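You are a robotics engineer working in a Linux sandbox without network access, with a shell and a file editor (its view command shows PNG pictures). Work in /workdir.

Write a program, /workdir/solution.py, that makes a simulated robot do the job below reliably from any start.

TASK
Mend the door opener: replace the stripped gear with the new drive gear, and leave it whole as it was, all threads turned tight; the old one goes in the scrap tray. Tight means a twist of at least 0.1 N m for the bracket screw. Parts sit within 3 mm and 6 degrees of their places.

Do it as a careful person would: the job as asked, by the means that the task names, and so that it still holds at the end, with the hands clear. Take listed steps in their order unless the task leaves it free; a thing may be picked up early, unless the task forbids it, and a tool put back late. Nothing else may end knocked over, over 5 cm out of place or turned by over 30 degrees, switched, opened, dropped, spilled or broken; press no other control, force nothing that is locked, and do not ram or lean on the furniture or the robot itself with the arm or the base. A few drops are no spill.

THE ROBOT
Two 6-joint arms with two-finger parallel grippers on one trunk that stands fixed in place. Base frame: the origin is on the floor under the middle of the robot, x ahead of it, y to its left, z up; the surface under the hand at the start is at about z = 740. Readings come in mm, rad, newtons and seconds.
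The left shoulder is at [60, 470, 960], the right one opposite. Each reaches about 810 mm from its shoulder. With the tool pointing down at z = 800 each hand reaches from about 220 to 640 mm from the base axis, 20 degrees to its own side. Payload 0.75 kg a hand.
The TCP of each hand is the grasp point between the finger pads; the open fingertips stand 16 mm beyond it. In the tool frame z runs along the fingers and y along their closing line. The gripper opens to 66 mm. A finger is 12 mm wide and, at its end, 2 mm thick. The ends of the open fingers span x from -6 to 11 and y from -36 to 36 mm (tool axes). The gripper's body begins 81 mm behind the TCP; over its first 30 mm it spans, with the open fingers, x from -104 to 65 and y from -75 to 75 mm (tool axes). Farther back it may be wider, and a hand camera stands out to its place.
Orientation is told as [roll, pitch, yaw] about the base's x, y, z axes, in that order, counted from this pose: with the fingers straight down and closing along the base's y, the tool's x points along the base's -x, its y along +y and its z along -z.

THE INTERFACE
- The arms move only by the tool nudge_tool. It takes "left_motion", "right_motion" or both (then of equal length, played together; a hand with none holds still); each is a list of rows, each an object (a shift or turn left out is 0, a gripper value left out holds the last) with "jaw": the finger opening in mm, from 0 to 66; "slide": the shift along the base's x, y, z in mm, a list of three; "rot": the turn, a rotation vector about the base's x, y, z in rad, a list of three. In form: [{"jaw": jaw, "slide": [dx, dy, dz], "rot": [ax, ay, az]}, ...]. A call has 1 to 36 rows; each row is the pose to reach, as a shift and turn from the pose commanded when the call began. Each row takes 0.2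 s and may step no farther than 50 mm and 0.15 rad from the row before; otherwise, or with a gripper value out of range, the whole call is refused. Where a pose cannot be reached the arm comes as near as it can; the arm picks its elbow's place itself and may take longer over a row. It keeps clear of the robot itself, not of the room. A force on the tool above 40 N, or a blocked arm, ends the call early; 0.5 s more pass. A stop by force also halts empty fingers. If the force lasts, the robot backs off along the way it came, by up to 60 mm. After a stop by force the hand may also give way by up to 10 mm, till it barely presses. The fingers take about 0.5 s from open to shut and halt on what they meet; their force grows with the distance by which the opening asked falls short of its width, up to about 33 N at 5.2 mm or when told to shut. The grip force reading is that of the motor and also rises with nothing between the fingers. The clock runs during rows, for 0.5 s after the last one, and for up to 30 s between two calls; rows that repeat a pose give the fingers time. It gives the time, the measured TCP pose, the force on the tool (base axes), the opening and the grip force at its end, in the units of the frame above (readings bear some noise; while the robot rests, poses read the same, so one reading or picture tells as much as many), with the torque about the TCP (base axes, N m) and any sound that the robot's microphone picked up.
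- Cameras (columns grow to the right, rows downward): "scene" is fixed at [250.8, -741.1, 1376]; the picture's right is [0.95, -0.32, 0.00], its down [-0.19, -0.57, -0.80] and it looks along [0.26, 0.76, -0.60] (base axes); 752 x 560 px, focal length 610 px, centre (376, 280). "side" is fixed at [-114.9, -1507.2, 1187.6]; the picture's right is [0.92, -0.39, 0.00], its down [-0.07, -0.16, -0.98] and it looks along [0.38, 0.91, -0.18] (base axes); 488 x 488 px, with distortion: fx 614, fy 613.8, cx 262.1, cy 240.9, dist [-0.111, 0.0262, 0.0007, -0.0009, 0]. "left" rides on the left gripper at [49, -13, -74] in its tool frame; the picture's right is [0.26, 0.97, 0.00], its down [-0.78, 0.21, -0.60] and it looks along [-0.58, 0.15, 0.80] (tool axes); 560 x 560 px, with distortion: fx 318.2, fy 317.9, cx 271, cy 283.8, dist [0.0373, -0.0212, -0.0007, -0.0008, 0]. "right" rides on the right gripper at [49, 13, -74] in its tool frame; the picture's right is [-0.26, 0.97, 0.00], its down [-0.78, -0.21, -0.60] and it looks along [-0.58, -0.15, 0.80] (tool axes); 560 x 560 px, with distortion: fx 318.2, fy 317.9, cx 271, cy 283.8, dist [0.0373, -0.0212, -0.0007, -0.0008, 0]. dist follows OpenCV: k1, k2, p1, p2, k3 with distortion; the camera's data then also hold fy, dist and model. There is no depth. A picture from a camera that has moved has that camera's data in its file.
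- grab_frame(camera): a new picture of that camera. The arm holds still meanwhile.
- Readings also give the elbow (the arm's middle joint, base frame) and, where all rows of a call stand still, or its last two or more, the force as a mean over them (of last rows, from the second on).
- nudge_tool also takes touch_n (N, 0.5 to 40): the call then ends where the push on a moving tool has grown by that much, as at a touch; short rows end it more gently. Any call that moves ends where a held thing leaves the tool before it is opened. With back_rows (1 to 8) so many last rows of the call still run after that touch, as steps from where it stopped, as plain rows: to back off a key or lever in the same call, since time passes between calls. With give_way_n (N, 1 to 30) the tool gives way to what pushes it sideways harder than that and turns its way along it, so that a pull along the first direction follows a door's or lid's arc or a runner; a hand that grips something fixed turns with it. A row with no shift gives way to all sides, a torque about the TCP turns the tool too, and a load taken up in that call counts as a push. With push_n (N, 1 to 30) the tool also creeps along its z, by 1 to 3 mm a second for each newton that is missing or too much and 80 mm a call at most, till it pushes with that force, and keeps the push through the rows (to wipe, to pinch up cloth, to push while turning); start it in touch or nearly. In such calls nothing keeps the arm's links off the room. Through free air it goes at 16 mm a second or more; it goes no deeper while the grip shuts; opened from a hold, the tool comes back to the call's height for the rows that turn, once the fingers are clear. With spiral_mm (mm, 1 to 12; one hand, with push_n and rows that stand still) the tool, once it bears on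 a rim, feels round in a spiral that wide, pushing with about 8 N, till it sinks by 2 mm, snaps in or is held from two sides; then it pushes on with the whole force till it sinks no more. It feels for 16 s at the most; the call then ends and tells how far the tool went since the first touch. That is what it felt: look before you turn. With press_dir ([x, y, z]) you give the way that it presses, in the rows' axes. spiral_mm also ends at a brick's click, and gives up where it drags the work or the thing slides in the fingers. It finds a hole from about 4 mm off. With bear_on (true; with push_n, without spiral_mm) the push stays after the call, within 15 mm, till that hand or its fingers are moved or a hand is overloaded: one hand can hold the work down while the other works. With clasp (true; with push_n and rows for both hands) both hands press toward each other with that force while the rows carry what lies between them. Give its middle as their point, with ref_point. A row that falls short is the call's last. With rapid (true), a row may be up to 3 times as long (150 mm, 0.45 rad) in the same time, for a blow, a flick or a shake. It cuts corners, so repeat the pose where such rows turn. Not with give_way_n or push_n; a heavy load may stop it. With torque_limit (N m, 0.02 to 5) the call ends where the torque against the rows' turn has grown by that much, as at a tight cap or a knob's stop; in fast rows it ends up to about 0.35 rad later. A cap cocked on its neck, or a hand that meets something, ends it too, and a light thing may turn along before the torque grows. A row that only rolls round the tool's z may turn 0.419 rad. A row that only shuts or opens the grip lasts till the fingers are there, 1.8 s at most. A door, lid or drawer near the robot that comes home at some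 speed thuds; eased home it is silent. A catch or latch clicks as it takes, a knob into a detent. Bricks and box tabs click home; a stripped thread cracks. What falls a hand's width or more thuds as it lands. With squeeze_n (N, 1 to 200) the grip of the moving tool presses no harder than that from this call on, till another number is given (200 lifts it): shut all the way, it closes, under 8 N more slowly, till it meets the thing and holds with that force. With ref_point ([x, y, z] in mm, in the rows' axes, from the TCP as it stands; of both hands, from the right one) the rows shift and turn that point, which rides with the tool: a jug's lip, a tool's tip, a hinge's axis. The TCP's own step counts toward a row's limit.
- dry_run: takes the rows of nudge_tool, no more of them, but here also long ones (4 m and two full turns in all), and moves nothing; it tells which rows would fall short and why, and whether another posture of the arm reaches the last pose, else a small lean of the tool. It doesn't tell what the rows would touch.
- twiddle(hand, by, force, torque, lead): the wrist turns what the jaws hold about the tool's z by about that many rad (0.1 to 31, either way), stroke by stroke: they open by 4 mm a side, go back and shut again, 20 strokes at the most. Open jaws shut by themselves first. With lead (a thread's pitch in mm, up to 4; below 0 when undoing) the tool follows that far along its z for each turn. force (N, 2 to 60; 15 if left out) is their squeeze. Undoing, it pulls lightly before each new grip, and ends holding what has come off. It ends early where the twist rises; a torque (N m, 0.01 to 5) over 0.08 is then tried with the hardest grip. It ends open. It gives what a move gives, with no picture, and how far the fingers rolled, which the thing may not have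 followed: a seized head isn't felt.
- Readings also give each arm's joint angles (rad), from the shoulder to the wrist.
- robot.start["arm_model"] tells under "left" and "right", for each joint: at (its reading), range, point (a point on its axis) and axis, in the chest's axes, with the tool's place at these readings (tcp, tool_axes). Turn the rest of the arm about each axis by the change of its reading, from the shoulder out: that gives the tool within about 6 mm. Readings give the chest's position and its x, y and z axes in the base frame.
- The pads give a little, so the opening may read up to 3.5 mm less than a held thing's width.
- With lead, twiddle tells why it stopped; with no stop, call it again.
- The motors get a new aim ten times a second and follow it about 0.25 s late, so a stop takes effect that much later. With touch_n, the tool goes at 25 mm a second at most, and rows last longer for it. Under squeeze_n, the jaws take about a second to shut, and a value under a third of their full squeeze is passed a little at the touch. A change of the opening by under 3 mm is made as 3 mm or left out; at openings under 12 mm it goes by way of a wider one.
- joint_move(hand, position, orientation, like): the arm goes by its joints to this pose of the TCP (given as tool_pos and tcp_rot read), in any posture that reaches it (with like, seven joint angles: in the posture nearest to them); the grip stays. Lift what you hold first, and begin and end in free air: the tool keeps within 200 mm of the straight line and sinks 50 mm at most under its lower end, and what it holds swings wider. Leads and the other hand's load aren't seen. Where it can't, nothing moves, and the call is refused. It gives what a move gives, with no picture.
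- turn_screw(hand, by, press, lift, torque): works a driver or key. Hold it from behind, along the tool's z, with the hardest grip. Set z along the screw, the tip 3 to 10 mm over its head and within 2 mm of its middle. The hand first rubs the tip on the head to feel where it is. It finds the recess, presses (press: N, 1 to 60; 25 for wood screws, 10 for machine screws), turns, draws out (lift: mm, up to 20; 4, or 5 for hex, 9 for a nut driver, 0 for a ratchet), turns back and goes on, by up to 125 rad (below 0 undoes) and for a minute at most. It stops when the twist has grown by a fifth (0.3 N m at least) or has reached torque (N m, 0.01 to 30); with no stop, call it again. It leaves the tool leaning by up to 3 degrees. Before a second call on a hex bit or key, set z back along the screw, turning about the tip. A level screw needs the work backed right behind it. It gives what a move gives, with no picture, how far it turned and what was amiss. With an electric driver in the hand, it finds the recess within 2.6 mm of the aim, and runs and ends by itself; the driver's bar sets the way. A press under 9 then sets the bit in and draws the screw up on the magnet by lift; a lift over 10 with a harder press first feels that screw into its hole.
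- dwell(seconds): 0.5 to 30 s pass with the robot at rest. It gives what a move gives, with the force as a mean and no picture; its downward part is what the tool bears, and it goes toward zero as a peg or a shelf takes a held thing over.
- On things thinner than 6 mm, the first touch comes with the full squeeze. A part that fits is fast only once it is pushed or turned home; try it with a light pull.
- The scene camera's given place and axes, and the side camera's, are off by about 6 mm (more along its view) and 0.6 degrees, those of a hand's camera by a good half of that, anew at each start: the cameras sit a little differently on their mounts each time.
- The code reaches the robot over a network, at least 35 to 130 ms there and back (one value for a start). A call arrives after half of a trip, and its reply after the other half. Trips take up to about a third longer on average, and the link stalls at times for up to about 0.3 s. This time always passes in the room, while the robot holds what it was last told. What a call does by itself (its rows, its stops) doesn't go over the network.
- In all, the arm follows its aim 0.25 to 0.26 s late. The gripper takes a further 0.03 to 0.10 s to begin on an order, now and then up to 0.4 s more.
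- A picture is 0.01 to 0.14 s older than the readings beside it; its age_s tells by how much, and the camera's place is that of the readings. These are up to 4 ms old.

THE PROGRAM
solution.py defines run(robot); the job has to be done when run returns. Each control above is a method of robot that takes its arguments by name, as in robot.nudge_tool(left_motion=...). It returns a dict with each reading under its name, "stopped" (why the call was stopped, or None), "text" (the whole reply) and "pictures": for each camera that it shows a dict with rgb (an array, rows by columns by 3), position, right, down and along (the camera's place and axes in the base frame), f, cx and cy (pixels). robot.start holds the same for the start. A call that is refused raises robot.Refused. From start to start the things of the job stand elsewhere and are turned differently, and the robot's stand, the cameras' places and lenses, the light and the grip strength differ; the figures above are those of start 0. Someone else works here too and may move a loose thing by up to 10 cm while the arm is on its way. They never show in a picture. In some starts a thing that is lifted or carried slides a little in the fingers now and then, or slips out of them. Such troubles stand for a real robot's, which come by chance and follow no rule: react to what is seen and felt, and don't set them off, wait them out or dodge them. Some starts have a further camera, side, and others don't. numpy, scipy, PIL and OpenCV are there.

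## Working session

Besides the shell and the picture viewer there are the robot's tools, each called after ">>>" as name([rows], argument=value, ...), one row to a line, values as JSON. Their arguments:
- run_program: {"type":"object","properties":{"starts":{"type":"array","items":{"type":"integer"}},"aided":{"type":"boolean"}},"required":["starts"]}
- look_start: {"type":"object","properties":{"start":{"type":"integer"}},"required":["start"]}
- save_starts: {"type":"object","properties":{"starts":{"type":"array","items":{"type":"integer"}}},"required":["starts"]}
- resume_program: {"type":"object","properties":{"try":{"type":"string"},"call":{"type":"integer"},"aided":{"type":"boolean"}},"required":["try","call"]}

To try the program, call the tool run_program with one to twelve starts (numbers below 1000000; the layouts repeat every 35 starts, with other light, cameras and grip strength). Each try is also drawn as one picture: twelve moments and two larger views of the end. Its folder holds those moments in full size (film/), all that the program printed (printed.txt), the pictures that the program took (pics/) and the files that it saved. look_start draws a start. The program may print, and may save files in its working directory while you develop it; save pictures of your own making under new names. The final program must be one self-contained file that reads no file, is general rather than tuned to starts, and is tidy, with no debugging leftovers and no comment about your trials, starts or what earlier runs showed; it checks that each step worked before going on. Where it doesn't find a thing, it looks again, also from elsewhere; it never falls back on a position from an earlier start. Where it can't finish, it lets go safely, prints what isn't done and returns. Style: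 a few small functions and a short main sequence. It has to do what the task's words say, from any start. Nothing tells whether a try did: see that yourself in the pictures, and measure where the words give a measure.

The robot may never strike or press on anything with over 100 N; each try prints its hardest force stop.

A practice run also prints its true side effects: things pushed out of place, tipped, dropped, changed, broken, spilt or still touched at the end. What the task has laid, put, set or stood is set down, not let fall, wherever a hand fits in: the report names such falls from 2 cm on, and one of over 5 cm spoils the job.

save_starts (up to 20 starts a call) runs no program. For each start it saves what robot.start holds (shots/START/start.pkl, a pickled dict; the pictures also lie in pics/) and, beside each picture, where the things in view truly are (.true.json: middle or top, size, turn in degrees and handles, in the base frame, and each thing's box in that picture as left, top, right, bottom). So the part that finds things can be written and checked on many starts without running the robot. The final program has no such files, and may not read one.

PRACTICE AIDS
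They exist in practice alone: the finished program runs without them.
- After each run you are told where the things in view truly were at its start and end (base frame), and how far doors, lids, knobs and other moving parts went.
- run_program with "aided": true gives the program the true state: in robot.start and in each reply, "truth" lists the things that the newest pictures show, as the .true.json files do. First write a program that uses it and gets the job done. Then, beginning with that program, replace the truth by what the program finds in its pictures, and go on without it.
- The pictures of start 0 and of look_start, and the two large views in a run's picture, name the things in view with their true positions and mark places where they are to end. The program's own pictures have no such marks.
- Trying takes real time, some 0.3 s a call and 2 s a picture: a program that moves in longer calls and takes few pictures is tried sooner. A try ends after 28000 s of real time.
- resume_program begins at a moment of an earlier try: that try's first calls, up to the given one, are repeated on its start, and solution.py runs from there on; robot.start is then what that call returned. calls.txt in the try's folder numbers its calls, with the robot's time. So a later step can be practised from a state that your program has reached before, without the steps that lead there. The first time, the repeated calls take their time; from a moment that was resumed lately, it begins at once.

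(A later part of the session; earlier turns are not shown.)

```bash
cd /workdir/dev; ls; ls /workdir/runs | tail -15; wc -l p/*
```

```text
a.png
b.png
ba0.py
ba1.py
core.py
core_old.py
dr.sh
e1.py
e10.py
e11.py
e12.py
e13.py
e14.py
e15.py
e16.py
e17.py
e18.py
e19.py
e2.py
e20.py
e21.py
e22.py
e3.py
e30.py
e31.py
e32.py
e4.py
e5.py
e6.py
e7.py
e8.py
e9.py
ed.py
f0.py
f1.py
f2.py
final_058.py
fits.pkl
fs.py
g1.py
g10.py
g11.py
g12.py
g13.py
g14.py
g15.py
g16.py
g17.py
g18.py
g19.py
g2.py
g20.py
g21.py
g22.py
g23.py
g24.py
g25.py
g26.py
g27.py
g28.py
g3.py
g4.py
g5.py
g6.py
g7.py
g8.py
g9.py
h1.py
h10.py
h2.py
h3.py
h4.py
h5.py
h6.py
h7.py
h8.py
h9.py
harness.py
hist.py
hov.pkl
i1.py
i2.py
i3.py
i4.py
i5.py
i6.py
i7.py
j1.py
j2.py
j3.py
j4.py
j5.py
j6.py
j7.py
j8.py
j9.py
k1.py
k2.py
kin.py
la.py
land.npy
last.py
lg.py
loc.npy
mk.py
mp.py
nt.py
p
p_050
p_052
p_057
p_061
p_068
p_078
p_080
p_081
p_083
p_087
p_092
plot.py
s1.png
s2.png
s3.png
sid.py
sl.py
sm.py
sw.py
t1.py
t2.py
t3.py
t4.py
t5.py
t6.py
t7.py
t8.py
t9.py
tl.sh
tool.py
tr.py
util.py
v2.py
v3.py
vis.py
vw.py
x.py
x1.py
x2.py
x20.py
x21.py
x30.py
x31.py
x32.py
x_ins.py
x_out.py
x_sw.py
xj.py
xlib.py
089_start417
090_start411
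091_start385
092_start419
092_start420
092_start421
092_start422
092_start423
092_start424
092_start425
092_start426
092_start427
092_start428
092_start429
092_start430
  314 p/a_vision.py
  100 p/b_things.py
  352 p/c_arm.py
  140 p/d_bench.py
   84 p/e_move.py
  195 p/f_carry.py
   87 p/g_screws.py
  197 p/h_driver.py
  116 p/harness.py
   68 p/y_main.py
   23 p/z_run.py
 1676 total
```

```bash
cd /workdir/dev; cat p/g_screws.py
```

```text
# ---------------------------------------------------------------- turning a screw by hand

RISE, PITCH, STROKE = 6, 1, 2.8
LEAD = PITCH * STROKE / np.pi


def leaning(arm, p, angle):
    """The pose with the fingertips at p and the wrist at that angle, leaning outward no more than the reach needs."""
    poses = [pose(p, pointing(heading(p - arm.shoulder), tilt)) for tilt in np.arange(0, .3, .01)]
    T = next((T for T in poses if norm(arm.stretch(T @ pose(-UP * TIPS))) < 584), poses[-1])
    return T @ level((0, 0, 0), angle) @ pose(-TIPS)


def visit(bench, name):
    """Bring the nearer hand over a screw. Gives that arm, and the place of the head when it is seated."""
    seated = apply(bench.opener.T, SCREWS[name])
    arm = bench.nearest(pose(seated))
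    arm.jaw(30, 1)
    arm.travel(leaning(arm, seated + UP * 25, 0))
    arm.view()
    return arm, seated


def head_height(arm, seated):
    """How far a screw's head stands over its seat, as seen from two sides; None if it is not upright in its hole."""
    arm.jaw(30, 1)
    arm.go(leaning(arm, seated + UP * 25, arm.wrist()), free=False)
    for angles in ((-1.3, 1.3), (.8, -.8), (-1.7, .3)):
        T, doubt, seen = pose(seated + UP * RISE / 2), spread(1, 1, 4, .01, .01, .01), 0
        for angle in angles:
            arm.roll(angle - arm.wrist())
            view = arm.view()
            T, good, doubt = fit(view, HEAD, T, T[:3, 3], doubt + spread(.4, .4, .2, 0, 0, 0), reaches=(8, 5, 3, 2, 2))
            seen += view.located * good
            say('  head', T[:3, 3] - seated, good, view.located); tell(arm.bench, 'bracket screw')  #D
        if seen > 1.4:
            return T[2, 3] - seated[2]


def pinch_head(arm, p, angle, squeeze):
    """Pinch a head with the fingertips at p and the wrist at that angle."""
    arm.jaw(21, 1)
    arm.go(leaning(arm, p + UP * 16, arm.wrist()), free=False)
    arm.roll(angle - arm.wrist())
    arm.go(leaning(arm, p + UP * 8, arm.wrist()), free=False)
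    for _ in range(3):
        arm.land(TIPS, p, 4.5, 2, .8)
        if apply(arm.true(), TIPS)[2] < p[2] + 1.8:
            break
    arm.jaw(0, 3, squeeze_n=squeeze)


def stroke(arm, p, way, squeeze, legs):
    """Pinch a head and roll it, inward if way is 1. Tells whether the fingers stayed on it and round its middle."""
    pinch_head(arm, p, -way * STROKE, squeeze)
    a = apply(arm.true(), TIPS) - p  #D
    for leg in range(legs):
        arm.roll((way * STROKE - arm.wrist()) / (legs - leg), 0 if leg else 3)
        say('  stroke', a, apply(arm.true(), TIPS) - p, arm.get('ft_force'), arm.get('finger_gap'))  #D
        if arm.get('finger_gap') < 8 or norm((apply(arm.true(), TIPS) - p)[:2]) > 3.5:
            arm.jaw(21)
            arm.go(raised(arm.true(), 12), free=False)
            return False
    return True


def spin(bench, name, way):
    """Run a screw in to its seat (way 1) or out of its thread (way -1) with the fingers.

    The head's height and the strokes so far tell how many are left; one more is added to be sure.
    """
    (arm, seated), gone, finished = visit(bench, name), 0, False
    for _ in range(10):
        height = head_height(arm, seated)
        if height is None and way < 0:
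            return
        if height is None:
            raise Missed(f'the {name} screw is not in its hole')
        left = max(height if way > 0 else RISE - min(height + .6, gone), 0)
        if left < 1.2 and finished:
            return
        strokes = 4 if left > 4.5 else int(left / LEAD) + 2
        styles = [(9, 4) if way > 0 and left - k * LEAD < 1.5 else (200, 1) if way < 0 and height < 2 else (14, 1)
                  for k in range(strokes)]
        held = next((k for k, style in enumerate(styles) if not stroke(arm, seated - UP, way, *style)), strokes)
        gone, finished = gone + held * LEAD, left <= 4.5 and (held == strokes or way > 0)
    raise Failed(f'the {name} screw does not turn')
```

```bash
cd /workdir/runs/092_start424; tail -60 say.txt | cut -c1-220
```

```text
 813  1272     landed [0.08 0.74 2.15] [-1.5 -0.8 15.8] 0
 815  1280   stroke [-1.28  2.66  1.85] [ 3.95 -1.84  1.92] [-2.3 -6.2 18.2] 10.5
 822  1287   locate right [-0.08  0.07  0.06] [0.02 0.01 0.03] 0.79 [0.17 0.17 0.44]
 822  1287   head [ 1.02 -0.02  2.41] 1.00 True
 822  1287    * bracket screw [350.0, 118.0, 817.0] -153.00 0
 822  1287    * bracket screw [350.0, 2.0, 811.0] 171.00 0
 825  1290   locate right [ 0.11 -0.16 -0.14] [-0.03 -0.02 -0.06] 0.86 [0.18 0.19 0.39]
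 825  1290   head [0.88 0.14 1.99] 1.00 True
 825  1290    * bracket screw [350.0, 118.0, 817.0] -153.00 0
 825  1290    * bracket screw [350.0, 2.0, 811.0] 171.00 0
 829  1296     land [0.91 0.01 9.65]
 830  1297     land [-0.25 -1.    7.35]
 831  1298     land [ 0.02 -0.27  7.55]
 832  1300     land [-0.1  -0.34  7.65]
 833  1301     land [0.01 0.04 7.65]
 834  1302     land [-0.12 -0.45  6.14]
 835  1303     land [ 0.01 -0.22  5.64]
 836  1305     landed [0.39 0.8  1.85] [-4.2 -7.1  3.4] 6
 836  1305     land [0.33 0.85 1.85]
 837  1306     land [0.08 0.33 1.85]
 838  1308     landed [0.39 0.89 1.85] [-4.7 -8.9  6.9] 1
 838  1308     land [0.34 0.72 1.85]
 839  1309     land [0.17 0.24 1.75]
 840  1311     landed [0.46 0.87 1.75] [-5.5 -9.2 11.4] 1
 842  1316 STOPPED stopped in row 10 (right hand): the held thing left the tool; the commanded pose is now the measured one [351.6   -3.32 834.28] 0.0
 843  1316   stroke [0.96 0.45 1.75] [-10.22  -4.6    1.8 ] [ 0.7  1.1 -1.8] 0.0
 850  1324   locate right [-0.12  0.06  0.11] [0.02 0.02 0.05] 0.78 [0.18 0.18 0.45]
 850  1324   head [1.02 0.12 1.75] 0.94 True
 850  1324    * bracket screw [350.0, 118.0, 817.0] -153.00 0
 850  1324    * bracket screw [350.0, 2.0, 811.0] 171.00 0
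 853  1328   locate right [ 0.32 -0.11 -0.02] [-0.   -0.04 -0.07] 0.90 [0.17 0.19 0.4 ]
 853  1328   head [0.93 0.12 1.7 ] 1.00 True
 853  1328    * bracket screw [350.0, 118.0, 817.0] -153.00 0
 853  1328    * bracket screw [350.0, 2.0, 811.0] 171.00 0
 857  1334     land [ 0.96 -0.56  9.25]
 858  1335     land [ 0.2  -0.68  8.44]
 859  1336     land [-0.47 -0.38  8.63]
 860  1337     land [-0.17 -0.07  8.73]
 861  1338     land [-0.01  0.57  8.35]
 862  1339     land [-0.8  -1.1   3.22]
 863  1340     land [-0.26 -0.06  3.02]
 864  1342     landed [-0.32  0.27  2.04] [-1.4 -2.9  6.5] 6
 864  1342     land [0.03 0.38 2.04]
 865  1344     landed [-0.5   0.65  1.95] [-3.4 -6.2  8. ] 0
 865  1344     land [-0.11  0.91  1.95]
 866  1345     land [-0.19  0.51  1.95]
 867  1347     landed [-0.49  0.75  1.95] [-0.3 -0.2 13.5] 1
 869  1352 STOPPED stopped in row 13 (right hand): the held thing left the tool; the commanded pose is now the measured one [351.59   3.14 834.74] 0.0
 870  1353   stroke [0.8  0.2  1.86] [-10.64   3.32   2.09] [-0.8 -1.1 -1.6] 0.0
 872  1355 Traceback (most recent call last):
  File "solution.py", line 1655, in run
    attempt(bench, action, *args)
    ~~~~~~~^^^^^^^^^^^^^^^^^^^^^^
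  File "solution.py", line 1527, in attempt
    return action(bench, *arguments)
  File "solution.py", line 1282, in spin
    raise Failed(f'the {name} screw does not turn')
<run_path>.Failed: the right screw does not turn

 872  1355 ## FAILED in 9
```

```bash
cd /workdir/runs/092_start424; grep -n "##" say.txt; awk '$1>=440 && $1<=700' say.txt | grep -v "   land \[" | cut -c1-200 | head -170
```

```text
1:   0     0 ## 0 find the things
23:  20    39 ## 1 take off the cap
46:  50    91 ## 2 take off the sprocket
69:  83   147 ## 3 undo the left screw
149: 200   328 ## 4 undo the right screw
234: 314   512 ## 5 take off the bracket
274: 354   578 ## 6 put the stripped gear in the tray
312: 390   640 ## 7 fit the new gear
345: 438   714 ## 8 put the bracket back
432: 542   864 ## 9 run in the right screw
704: 872  1355 ## FAILED in 9
 446   725   locate left [0. 0. 0.] [0. 0. 0.] 0.00 [4.86 4.06 2.39]
 446   725 spot bracket [ 0.61 -0.8   0.3 ] [0.08 0.15 0.2 ] 0.96
 446   725    * bearing bracket [432.0, 384.0, 763.0] -54.00 0
 446   725    * bracket screw [399.0, 431.0, 756.0] -111.00 0
 446   725    * bracket screw [466.0, 337.0, 756.0] -107.00 0
 450   731 pinched bracket [ 0.86 -0.75 -0.08] 39.5 [ 2.  -1.2 -0.4]
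 451   733    ease [ -0.52   0.08 -20.96] [ 2.   0.  -6.7]
 452   735    ease [-1.42  0.17 -7.4 ] [ 0.3 -0.5 -7.9]
 453   737    ease [-1.82  0.52  2.05] [ 0.  -0.2 -7.3]
 453   737   route left [440. 381. 802.] [array([432., 348., 851.]), array([418., 294., 866.]), array([380., 142., 891.]), array([364.,  77., 901.]), array([358.,  55., 899.])] [358.  55. 891.]
 454   739 STOPPED stopped in row 6 (left hand): the held thing left the tool; the commanded pose is now the measured one [430.76 349.17 851.39] 0.0
 455   740 MISSED the left arm was stopped on its way
 458   744   route left [430. 350. 879.] [] [442. 380. 806.]
 461   748   locate left [0. 0. 0.] [0. 0. 0.] 0.00 [4.79 4.07 2.36]
 461   748 spot bracket [-23.1  -25.44  -1.48] [ 0.02 -0.01 -9.9 ] 0.51
 461   748    * bearing bracket [410.0, 355.0, 755.0] -64.00 26
 461   748    * bracket screw [386.0, 409.0, 748.0] -126.00 35
 461   748    * bracket screw [438.0, 304.0, 748.0] -151.00 36
 461   748 aslant bracket [419.2  357.98 750.65] 26.51 0.88
 461   748   route left [442. 381. 805.] [] [ 308.   87. 1030.]
 464   753   locate left [0.77 0.88 0.92] [ 0.09 -0.03  0.04] 0.98 [0.96 1.03 0.39]
 464   753 choose bracket left cost 47.60 tilt 4.01 [419. 358. 751.] -0.62 6 [358.  57. 812.] -0.64 29
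 465   754   route left [ 307.   89. 1028.] [array([380., 271., 882.]), array([399., 316., 843.])] [414. 354. 803.]
 470   763   locate left [-0.99  0.99 -0.6 ] [0.12 0.15 0.12] 0.20 [4.96 1.74 2.03]
 470   763 spot bracket [ 4.2  -1.82 -2.06] [ 0.08  0.31 -0.41] 0.88
 470   763    * bearing bracket [410.0, 355.0, 755.0] -64.00 26
 470   763    * bracket screw [386.0, 409.0, 748.0] -126.00 35
 470   763    * bracket screw [438.0, 304.0, 748.0] -151.00 36
 470   763 aslant bracket [422.51 355.31 750.33] 26.13 0.88
 472   766 STOPPED stopped in row 9 (left hand): the force on the tool passed its limit at 45 N (the readings are from after the stop); the commanded pose is now the measured one [417.06 351.64 770.27
 474   768 STOPPED stopped in row 2 (left hand): the force on the tool passed its limit at 48 N (the readings are from after the stop); the commanded pose is now the measured one [417.42 351.02 770.72
 476   770 STOPPED stopped in row 2 (left hand): the force on the tool passed its limit at 47 N (the readings are from after the stop); the commanded pose is now the measured one [417.27 351.02 770.7 
 478   772 STOPPED stopped in row 2 (left hand): the force on the tool passed its limit at 41 N (the readings are from after the stop); the commanded pose is now the measured one [417.09 350.99 770.6 
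 480   774 pinched bracket [-1.3  -2.52  9.54] 39.8 [ 1.8 -0.9  0.3]
 481   776    ease [ -2.05  -0.71 -10.43] [ 0.7 -0.2 -7.3]
 482   778    ease [-1.57  0.25  3.53] [-0.3  0.6 -6. ]
 482   778   route left [417. 353. 799.] [array([415., 342., 874.]), array([408., 310., 885.]), array([375., 141., 908.]), array([369., 109., 911.]), array([360.,  67., 909.]), array([358.,  56., 904.
 491   792   locate left [-0.93 -0.   -1.21] [0.12 0.1  0.02] 0.98 [0.63 1.19 0.28]
 491   792 in hand bracket [-1.49 -0.07 -0.49] [0.34 1.68 0.35] 0.93 at [358.07  56.66 872.79] 39.8
 491   792    * bearing bracket [350.0, 58.0, 879.0] -88.00 3
 491   792    * bracket screw [347.0, 116.0, 875.0] -153.00 3
 491   792    * bracket screw [350.0, 0.0, 869.0] -172.00 3
 502   807     landed [ 0.24 -0.13 -1.01] [-1.7  2.8  0.1] 9
 503   814    seek [ 0.49 -0.16 -0.31] [-1.9  2.5 -0.6]  it sank and bears again, or is held from two sides; the comm None
 506   817 pressed [ 0.59 -0.25 -0.3 ] [ 0.4 -0.3  7.9]
 506   817    * bearing bracket [350.0, 59.0, 819.0] -91.00 1
 506   817    * bracket screw [350.0, 118.0, 817.0] -153.00 0
 506   817    * bracket screw [350.0, 2.0, 817.0] -174.00 0
 510   822   locate left [ 1.13 -0.13  0.56] [-0.14  0.21  0.14] 0.77 [0.36 0.54 0.23]
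 510   822 spot on shaft bracket [0.57 0.46 0.66] [-0.03  0.16 -0.76] 0.87
 510   822    * bearing bracket [350.0, 59.0, 818.0] -91.00 0
 510   822    * bracket screw [350.0, 118.0, 817.0] -153.00 0
 510   822    * bracket screw [350.0, 2.0, 817.0] -174.00 0
 511   823   route left [360.  56. 892.] [array([360.,  56., 900.]), array([360.,  71., 899.]), array([360.,  92., 895.]), array([360., 108., 886.]), array([360., 113., 874.])] [360. 113. 858.]
 519   833   locate left [-0.66  0.06  0.04] [-0.05  0.09 -0.18] 0.82 [0.35 0.18 0.29]
 524   837   locate left [0.33 0.27 0.1 ] [ 0.   -0.05 -0.02] 0.64 [0.33 0.21 0.3 ]
 524   837   head [0.58 0.25 7.56] 1.00 True
 524   837    * bracket screw [350.0, 118.0, 817.0] -153.00 0
 524   837    * bracket screw [350.0, 2.0, 817.0] -174.00 0
 527   841   locate left [-0.6   0.25 -0.46] [0.03 0.18 0.06] 0.77 [0.31 0.17 0.16]
 527   841   head [0.86 0.86 6.24] 1.00 True
 527   841    * bracket screw [350.0, 118.0, 817.0] -153.00 0
 527   841    * bracket screw [350.0, 2.0, 817.0] -174.00 0
 528   842   route left [357. 113. 859.] [] [ 300.  400. 1060.]
 529   847   route right [ 296. -401. 1063.] [array([ 322., -240.,  997.]), array([ 328., -199.,  977.])] [360.   2. 858.]
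 534   857   locate right [ 1.16 -0.44  0.18] [-0.08 -0.19  0.  ] 0.76 [0.27 0.17 0.28]
 539   861   locate right [-0.48  0.08  0.4 ] [-0.02  0.09  0.12] 0.78 [0.36 0.16 0.42]
 539   861   head [-0.24  0.3   6.56] 1.00 True
 539   861    * bracket screw [350.0, 118.0, 817.0] -153.00 0
 539   861    * bracket screw [350.0, 2.0, 817.0] -174.00 0
 542   864   locate right [ 1.06 -0.43  0.96] [ 0.    0.04 -0.09] 0.72 [0.2  0.23 0.39]
 542   864   head [ 0.31 -0.09  8.  ] 1.00 True
 542   864    * bracket screw [350.0, 118.0, 817.0] -153.00 0
 542   864    * bracket screw [350.0, 2.0, 817.0] -174.00 0
 542   864 ## 9 run in the right screw
 543   865   route right [362.  -2. 858.] [array([362.,  -2., 874.]), array([361.,   1., 874.])] [360.   2. 858.]
 548   873   locate right [-0.2   0.41  0.25] [0.02 0.04 0.02] 0.75 [0.18 0.16 0.31]
 553   877   locate right [-0.13 -0.11  0.18] [0.   0.06 0.01] 0.92 [0.18 0.16 0.4 ]
 553   877   head [0.45 0.56 6.6 ] 1.00 True
 553   877    * bracket screw [350.0, 118.0, 817.0] -153.00 0
 553   877    * bracket screw [350.0, 2.0, 817.0] -174.00 0
 556   881   locate right [ 0.38 -0.16  0.34] [ 0.   -0.04 -0.05] 0.71 [0.18 0.21 0.38]
 556   881   head [0.68 0.15 7.75] 1.00 True
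 556   881    * bracket screw [350.0, 118.0, 817.0] -153.00 0
 556   881    * bracket screw [350.0, 2.0, 817.0] -174.00 0
 564   892     landed [-0.31  1.5   5.  ] [-1.8 -3.3  0.3] 3
 569   898     landed [-0.71 -0.3   1.4 ] [-5.  -9.6  5.7] 4
 571   903   stroke [0.22 0.12 1.7 ] [0.75 0.31 1.72] [-3.8 -7.1 10.3] 10.0
 579   916     landed [-0.41  0.06  1.5 ] [ 0.6 -0.4  9.2] 3
 581   922   stroke [0.2  0.21 1.8 ] [1.3  1.7  1.63] [-0.2 -0.4 11.8] 10.0
 589   934     landed [-0.61  0.2   1.59] [-2.2 -3.8  7.4] 3
 591   940   stroke [0.2  0.34 1.6 ] [1.17 2.2  1.64] [-0.6  0.5 11. ] 10.0
 597   950     landed [-0.62 -0.25  1.48] [-4.6 -7.   7.1] 1
 599   955   stroke [0.02 0.17 1.49] [1.11 2.01 1.74] [-2.2 -5.9  8.8] 10.0
 604   962   locate right [-0.02  0.15  0.25] [0.04 0.01 0.07] 0.78 [0.18 0.19 0.48]
 604   962   head [0.76 0.26 4.36] 0.94 True
 604   962    * bracket screw [350.0, 118.0, 817.0] -153.00 0
 604   962    * bracket screw [350.0, 2.0, 814.0] 156.00 0
 607   965   locate right [ 0.16  0.   -0.05] [-0.   -0.01 -0.09] 0.90 [0.19 0.18 0.4 ]
 607   965   head [0.85 0.06 4.98] 1.00 True
 607   965    * bracket screw [350.0, 118.0, 817.0] -153.00 0
 607   965    * bracket screw [350.0, 2.0, 814.0] 156.00 0
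 619   981     landed [-0.8  -0.1   1.98] [-1.7 -4.1  1.1] 7
 620   983     landed [-0.27  0.22  1.68] [-5.1 -7.3  6.5] 0
 622   989   stroke [0.26 0.23 1.69] [0.71 0.01 1.8 ] [-2.2 -3.5 13.8] 10.0
 629  1000     landed [-0.82 -0.25  1.88] [-4.  -5.4  6.8] 2
 630  1002     landed [-0.72 -0.15  1.88] [-5.3 -7.9 13.2] 0
 631  1003     landed [-0.78  0.19  1.78] [-4.4 -7.4 14.6] 0
 633  1009   stroke [0.22 0.39 1.69] [0.78 0.2  1.6 ] [-0.6 -2.2 19.3] 10.0
 640  1021     landed [-0.42 -0.46  1.68] [-3.9 -6.8  5.9] 2
 642  1026   stroke [-0.22 -0.26  1.68] [0.8  0.31 1.7 ] [-1.6 -3.4 12.8] 10.0
 648  1036     landed [-0.38  0.54  1.78] [ 0.5  1.9 11.1] 1
 650  1041   stroke [0.59 0.76 1.7 ] [0.77 0.22 1.8 ] [ -6.  -11.   11.6] 10.0
 655  1048   locate right [ 0.04 -0.18 -0.01] [-0.02  0.04  0.01] 0.79 [0.2  0.18 0.44]
 655  1048   head [0.9  0.   2.19] 1.00 True
 655  1048    * bracket screw [350.0, 118.0, 817.0] -153.00 0
 655  1048    * bracket screw [350.0, 2.0, 811.0] -180.00 0
 658  1051   locate right [ 0.1  -0.06  0.03] [-0.04 -0.   -0.02] 0.90 [0.19 0.19 0.39]
 658  1051   head [0.82 0.18 1.85] 1.00 True
 658  1051    * bracket screw [350.0, 118.0, 817.0] -153.00 0
 658  1051    * bracket screw [350.0, 2.0, 811.0] -180.00 0
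 667  1064     landed [0.91 0.66 5.14] [-2.6 -3.8  1. ] 4
 669  1067     landed [-0.09  1.05  1.72] [-5.3 -7.9  4.1] 1
 671  1073   stroke [0.74 0.44 1.82] [-0.86 -8.23  1.97] [-13.1 -23.7  14.9] 7.5
 678  1081   locate right [-0.31  0.06  0.2 ] [0.02 0.02 0.13] 0.73 [0.17 0.18 0.39]
 678  1081   head [1.05 0.17 2.18] 1.00 True
 678  1081    * bracket screw [350.0, 118.0, 817.0] -153.00 0
 678  1081    * bracket screw [350.0, 2.0, 811.0] 176.00 0
 681  1084   locate right [ 0.21  0.09 -0.03] [ 0.01 -0.02 -0.08] 0.91 [0.18 0.18 0.38]
 681  1084   head [0.9  0.22 1.93] 1.00 True
 681  1084    * bracket screw [350.0, 118.0, 817.0] -153.00 0
 681  1084    * bracket screw [350.0, 2.0, 811.0] 176.00 0
 695  1103     landed [-0.41  0.35  1.87] [-1.3 -2.2  7.1] 9
 696  1104     landed [-0.44  0.45  1.79] [-5.4 -7.8  9.5] 0
 698  1109 STOPPED stopped in row 11 (right hand): the held thing left the tool; the commanded pose is now the measured one [350.53   0.79 834.39] 0.0
 699  1110   stroke [0.1  0.33 1.77] [-11.43  -0.53   2.07] [-0.8 -1.4 -1.6] 0.0
```

```bash
cd /workdir/dev; cat p/f_carry.py p/y_main.py p/z_run.py
```

```text
# ---------------------------------------------------------------- moving a part

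SHAFT_TOP, LEDGES = 114.5, (0, 18, 50, 82)
SHIFTS = [(0, 0, 0), (0, 0, 0), (1.5, 0, 0), (-1.5, 0, 0), (0, 1.5, 0), (0, -1.5, 0)]


def spot_aslant(view, part, near, least):
    T, good = part.aslant(view, near)
    say('aslant', part.name, T[:3, 3], np.degrees(lean(T)), good)  #D
    if good > least:
        part.T = T
    return good > least


def spot(arm, part):
    """Look for the part close to where it should be, and note its place. Tells whether it was seen."""
    view, bench = arm.view(), arm.bench
    if bench.on_shaft(part.T):
        T, good = part.fit(view, part.T, (2, 2, 3), (.01, .01), (5, 3, 2, 2))
        say('spot on shaft', part.name, gap_to(part.T, T)[:3], np.degrees(gap_to(part.T, T)[3:]), good); tell(bench, part.name)  #D
        return view.located and good > .45 and norm(gap_to(part.T, T)[:3]) < 4
    T, good = part.search(view, part.T[2, 3], part.T, 130)
    say('spot', part.name, gap_to(part.T, T)[:3], np.degrees(gap_to(part.T, T)[3:]), good); tell(bench, part.name)  #D
    if good > .48:
        part.T = flat(T) if lean(T) < .12 else T
    return part.fell and spot_aslant(view, part, flat(T), max(good + .12, .6)) or good > .48


def confirm(arm, thing):
    """Make sure that a thing is still about where it was. If not, find it and start over."""
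    was = thing.T
    if not spot(arm, thing):
        if not arm.bench.on_shaft(was):
            arm.bench.find(thing)
        raise Missed(f'the {thing.name} is not where it was')
    if norm((thing.T - was)[:3, 3]) > 20 or abs(lean(thing.T) - lean(was)) > .15:
        raise Missed(f'the {thing.name} has moved')


def let_go(arm, place):
    part = arm.load
    arm.jaw(min(part.width + 20, 64))
    arm.load, part.T, part.fell, part.askew = None, place, False, False
    arm.go(arm.over(arm.true(), 40), 12, free=False)


def take(arm, part, grip, start):
    """Pinch the part and lift it clear."""
    arm.jaw(min(part.width + 24, 64), 1)
    arm.travel(arm.over(start @ grip, 40))
    confirm(arm, part)
    start = spun(part.T, heading(start[:, 0])) if part.round else part.T
    arm.settle(arm.over(start @ grip), 2)
    arm.go(raised(start @ grip, 2), 8)
    arm.settle(start @ grip, 1.3)
    arm.jaw(0, 3, squeeze_n=200)
    say('pinched', part.name, gap_to(start @ grip, arm.true())[:3], arm.get('finger_gap'), arm.get('ft_force'))  #D
    arm.load, part.grip, part.held, part.places, part.T = part, grip, inv(arm.true()) @ start, [start], None
    part.held[1, 3] = 0
    if abs(arm.get('finger_gap') - part.width) > 3.2:
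        let_go(arm, start)
        raise Missed(f'the {part.name} was not gripped well')
    if not arm.ease(raised(arm.over(start @ grip), 4), 1):
        arm.ease(start @ grip, -1)
        let_go(arm, start)
        raise Stuck(f'the {part.name} does not come up')


def in_hand(arm, part):
    """Note how the part sits in the fingers, in which it may have slid down or swung. Gives the view."""
    view, tool, best = arm.view(of_load=True), arm.true(), (None, 0.)
    axes = turn(UP * heading(np.cross(tool[:3, 1], UP)))
    for swing, slide in itertools.product((0, .15, -.15, .4, -.4), (0, 6, 12)):
        guess = tool @ pose(UP * slide) @ about(PINCH, [0, swing, 0]) @ part.held
        best = best_fit([best, part.fit(view, guess, (3, .7, 3), (.01, .07), axes=axes, height=max(part.pinch, 4))])
        if best[1] > .75:
            break
    T, good = best if best[1] else (tool @ part.held, 0.)  #D
    say('in hand', part.name, gap_to(part.held, inv(tool) @ T)[:3], np.degrees(gap_to(part.held, inv(tool) @ T)[3:]), good, 'at', T[:3, 3], arm.get('finger_gap')); tell(arm.bench, part.name)  #D
    arm.check_grip()
    if best[1] > .45:
        part.held = inv(tool) @ best[0]
    part.askew = best[1] < .45 or lean(part.grip @ part.held) > .22
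    return view


def peek(arm, goal, base):
    """Look past the load at the thing that it is to go on. Gives the goal as seen from there."""
    def fault(T):
        view = arm.masked(T, part)
        return norm(T - above) / 400 - view.shows(lay(view, base.edges, was)[1]).mean() - min(arm.room(T), 15) / 30

    part, was = arm.load, base.T
    above = raised(arm.over(goal @ part.grip), base.standoff)
    poses = [above @ pose((x, y, 0)) for x in (0, 30, 70, 110) for y in (-110, -80, -55, 55, 80, 110)]
    arm.travel(sorted(poses, key=fault)[part.misses % 4])
    say('peek', (inv(above) @ arm.true())[:3, 3], fault(arm.true()))  #D
    if base is arm.bench.opener:
        arm.view()
    else:
        confirm(arm, base)
    return pose((base.T - was)[:3, 3]) @ goal


def bring(arm, part, goal):
    """Hold the part over the goal. Gives the pose that the hand has when the part is there."""
    bench, hand = arm.bench, goal @ part.grip
    arm.travel(arm.over(hand))
    part.places.insert(0, goal)
    if not in_hand(arm, part).sharp and bench.on_shaft(goal):
        peek(arm, goal, bench.opener)
        arm.travel(arm.over(hand))
        in_hand(arm, part)
    hand = pose((goal - hand @ part.held)[:3, 3]) @ hand if part.round or part.askew else goal @ inv(part.held)
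    arm.settle(arm.over(hand), 2)
    return hand


def slide_on(arm, part, hand):
    """Slide the part down the shaft and press it home. Tells whether it is there."""
    bench, snaps = arm.bench, part is arm.bench.cap
    bench.heard = ''
    if part.askew:
        return False
    arm.land(part.held[:3, 3], apply(bench.opener.T, UP * SHAFT_TOP) + SHIFTS[part.misses % 6], 5, 4)
    if arm.seek(hand) > 12:
        return False
    if snaps:
        in_hand(arm, part)
    if not part.askew:
        arm.press(hand, 25 if snaps else 7)
    return 'snap' in bench.heard or not snaps


def set_down(arm, part, hand):
    arm.ease(hand, -1, rocks=0)
    arm.press(raised(hand, -8), 7)
    return True


def put(arm, part, goal):
    """Bring the held part over the goal, lower it until it rests, and let go."""
    hand = bring(arm, part, goal)
    down = (slide_on if arm.bench.on_shaft(goal) else set_down)(arm, part, hand)
    say('pressed', gap_to(hand, arm.true())[:3], arm.get('ft_force')); tell(arm.bench, part.name)  #D
    if not down or arm.true()[2, 3] > hand[2, 3] + 9:
        arm.go(arm.over(hand), 8, free=False)
        in_hand(arm, part)
        raise Missed(f'the {part.name} does not go down')
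    let_go(arm, goal)
    confirm(arm, part)


def move(bench, part, goal):
    """Move a part to the goal, which may lie on a loose thing, in one trip or more."""
    for _ in range(3):
        arm, grip, start, end = choose(bench, part, goal)
        if start is not None:
            take(arm, part, grip, start)
        put(arm, part, peek(arm, end, bench.under(end)) if bench.under(end) else end)
        if norm((end - goal)[:3, 3]) < 1:
            return
    raise Failed(f'the {part.name} could not be moved')


def track(arm, part):
    """Find a part that has fallen: in its place, caught aslant on the shaft, or wherever it has come to lie."""
    bench, part.fell = arm.bench, True
    top = raised(bench.opener.T, SHAFT_TOP - 8)
    for place in part.places:
        shaft = bench.on_shaft(place)
        part.T = bench.seat(part) if shaft else place
        arm.travel(arm.over(level((top if shaft else place)[:3, 3], heading(place[:, 0])) @ part.grip, 40))
        if spot(arm, part) or shaft and spot_aslant(arm.view(), part, top, .6):
            return
    bench.find(part, heights=LEDGES)


def recover(bench):
    """After a miss: see where a lost load has gone, and fit the working arm to the opener afresh."""
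    arm = bench.working
    part = arm.load
    if part:
        part.misses += 1
    if part and not arm.holds():
        arm.load = None
        arm.jaw(20)
        arm.go(raised(arm.true(), 25), free=False)
        arm.jaw(64)
        if part is bench.driver:
            part.T = bench.block.T @ HOLSTER
        else:
            track(arm, part)
    if bench.opener.T is not None and not (arm.load and part.misses % 2):
        orient(bench, arm)
# ---------------------------------------------------------------- the job

def park(bench, part, *riders):
    move(bench, part, resting_place(bench, part, *riders))


def scrap(bench, part):
    move(bench, part, raised(bench.tray.T, 4))


def take_off_bracket(bench):
    """Park the bracket. If its screws still hold it, undo them further."""
    try:
        park(bench, bench.bracket)
    except Stuck:
        for name in SCREWS:
            spin(bench, name, -1)
        raise


def refit(bench, part):
    move(bench, part, bench.seat(part))


def refit_bracket(bench):
    """Seat the bracket, and again if a screw has tipped over instead of finding its post."""
    refit(bench, bench.bracket)
    for name in SCREWS:
        if head_height(*visit(bench, name)) is None:
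            raise Missed(f'the {name} screw is not in its hole')


def go_home(bench):
    for arm in bench.arms:
        arm.travel_alone(arm.home)


def attempt(bench, action, *arguments):
    """Do one step, and start it over after a miss."""
    for tries_left in range(6, -1, -1):
        try:
            if tries_left < 6:
                recover(bench)
            return action(bench, *arguments)
        except (Missed, bench.robot.Refused) as trouble:
            say('MISSED', trouble)  #D
            if not tries_left:
                raise Failed(trouble) from trouble


def plan(bench):
    return [('find the things', survey),
            ('take off the cap', park, bench.cap),
            ('take off the sprocket', park, bench.sprocket, bench.bracket),
            ('undo the left screw', spin, 'left', -1),
            ('undo the right screw', spin, 'right', -1),
            ('take off the bracket', take_off_bracket),
            ('put the stripped gear in the tray', scrap, bench.old),
            ('fit the new gear', refit, bench.new),
            ('put the bracket back', refit_bracket),
            ('run in the right screw', spin, 'right', 1),
            ('run in the left screw', spin, 'left', 1),
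            ('tighten the right screw', tighten, 'right'),
            ('tighten the left screw', tighten, 'left'),
            ('put the screwdriver back', return_driver),
            ('put the sprocket back', refit, bench.sprocket),
            ('put the cap back', refit, bench.cap),
            ('clear the hands', go_home)]
def give_up(bench):
    """Set down what is held, and take the hands clear."""
    arm = bench.holder()
    try:
        if arm and arm.load is bench.driver:
            attempt(bench, return_driver)
        elif arm:
            attempt(bench, park, arm.load)
        go_home(bench)
    except (Failed, bench.robot.Refused) as trouble:
        print(f'The hands are not clear: {trouble}')


def run(robot):
    bench = Bench(robot)
    steps = plan(bench)
    for done, (_, action, *arguments) in enumerate(steps):
        try:
            attempt(bench, action, *arguments)
        except Failed as trouble:
            print(f'Stopped: {trouble}. Not done:', ', '.join(text for text, *_ in steps[done:]))
            return give_up(bench)
    print('The new gear is in, and the opener is whole again.')
```

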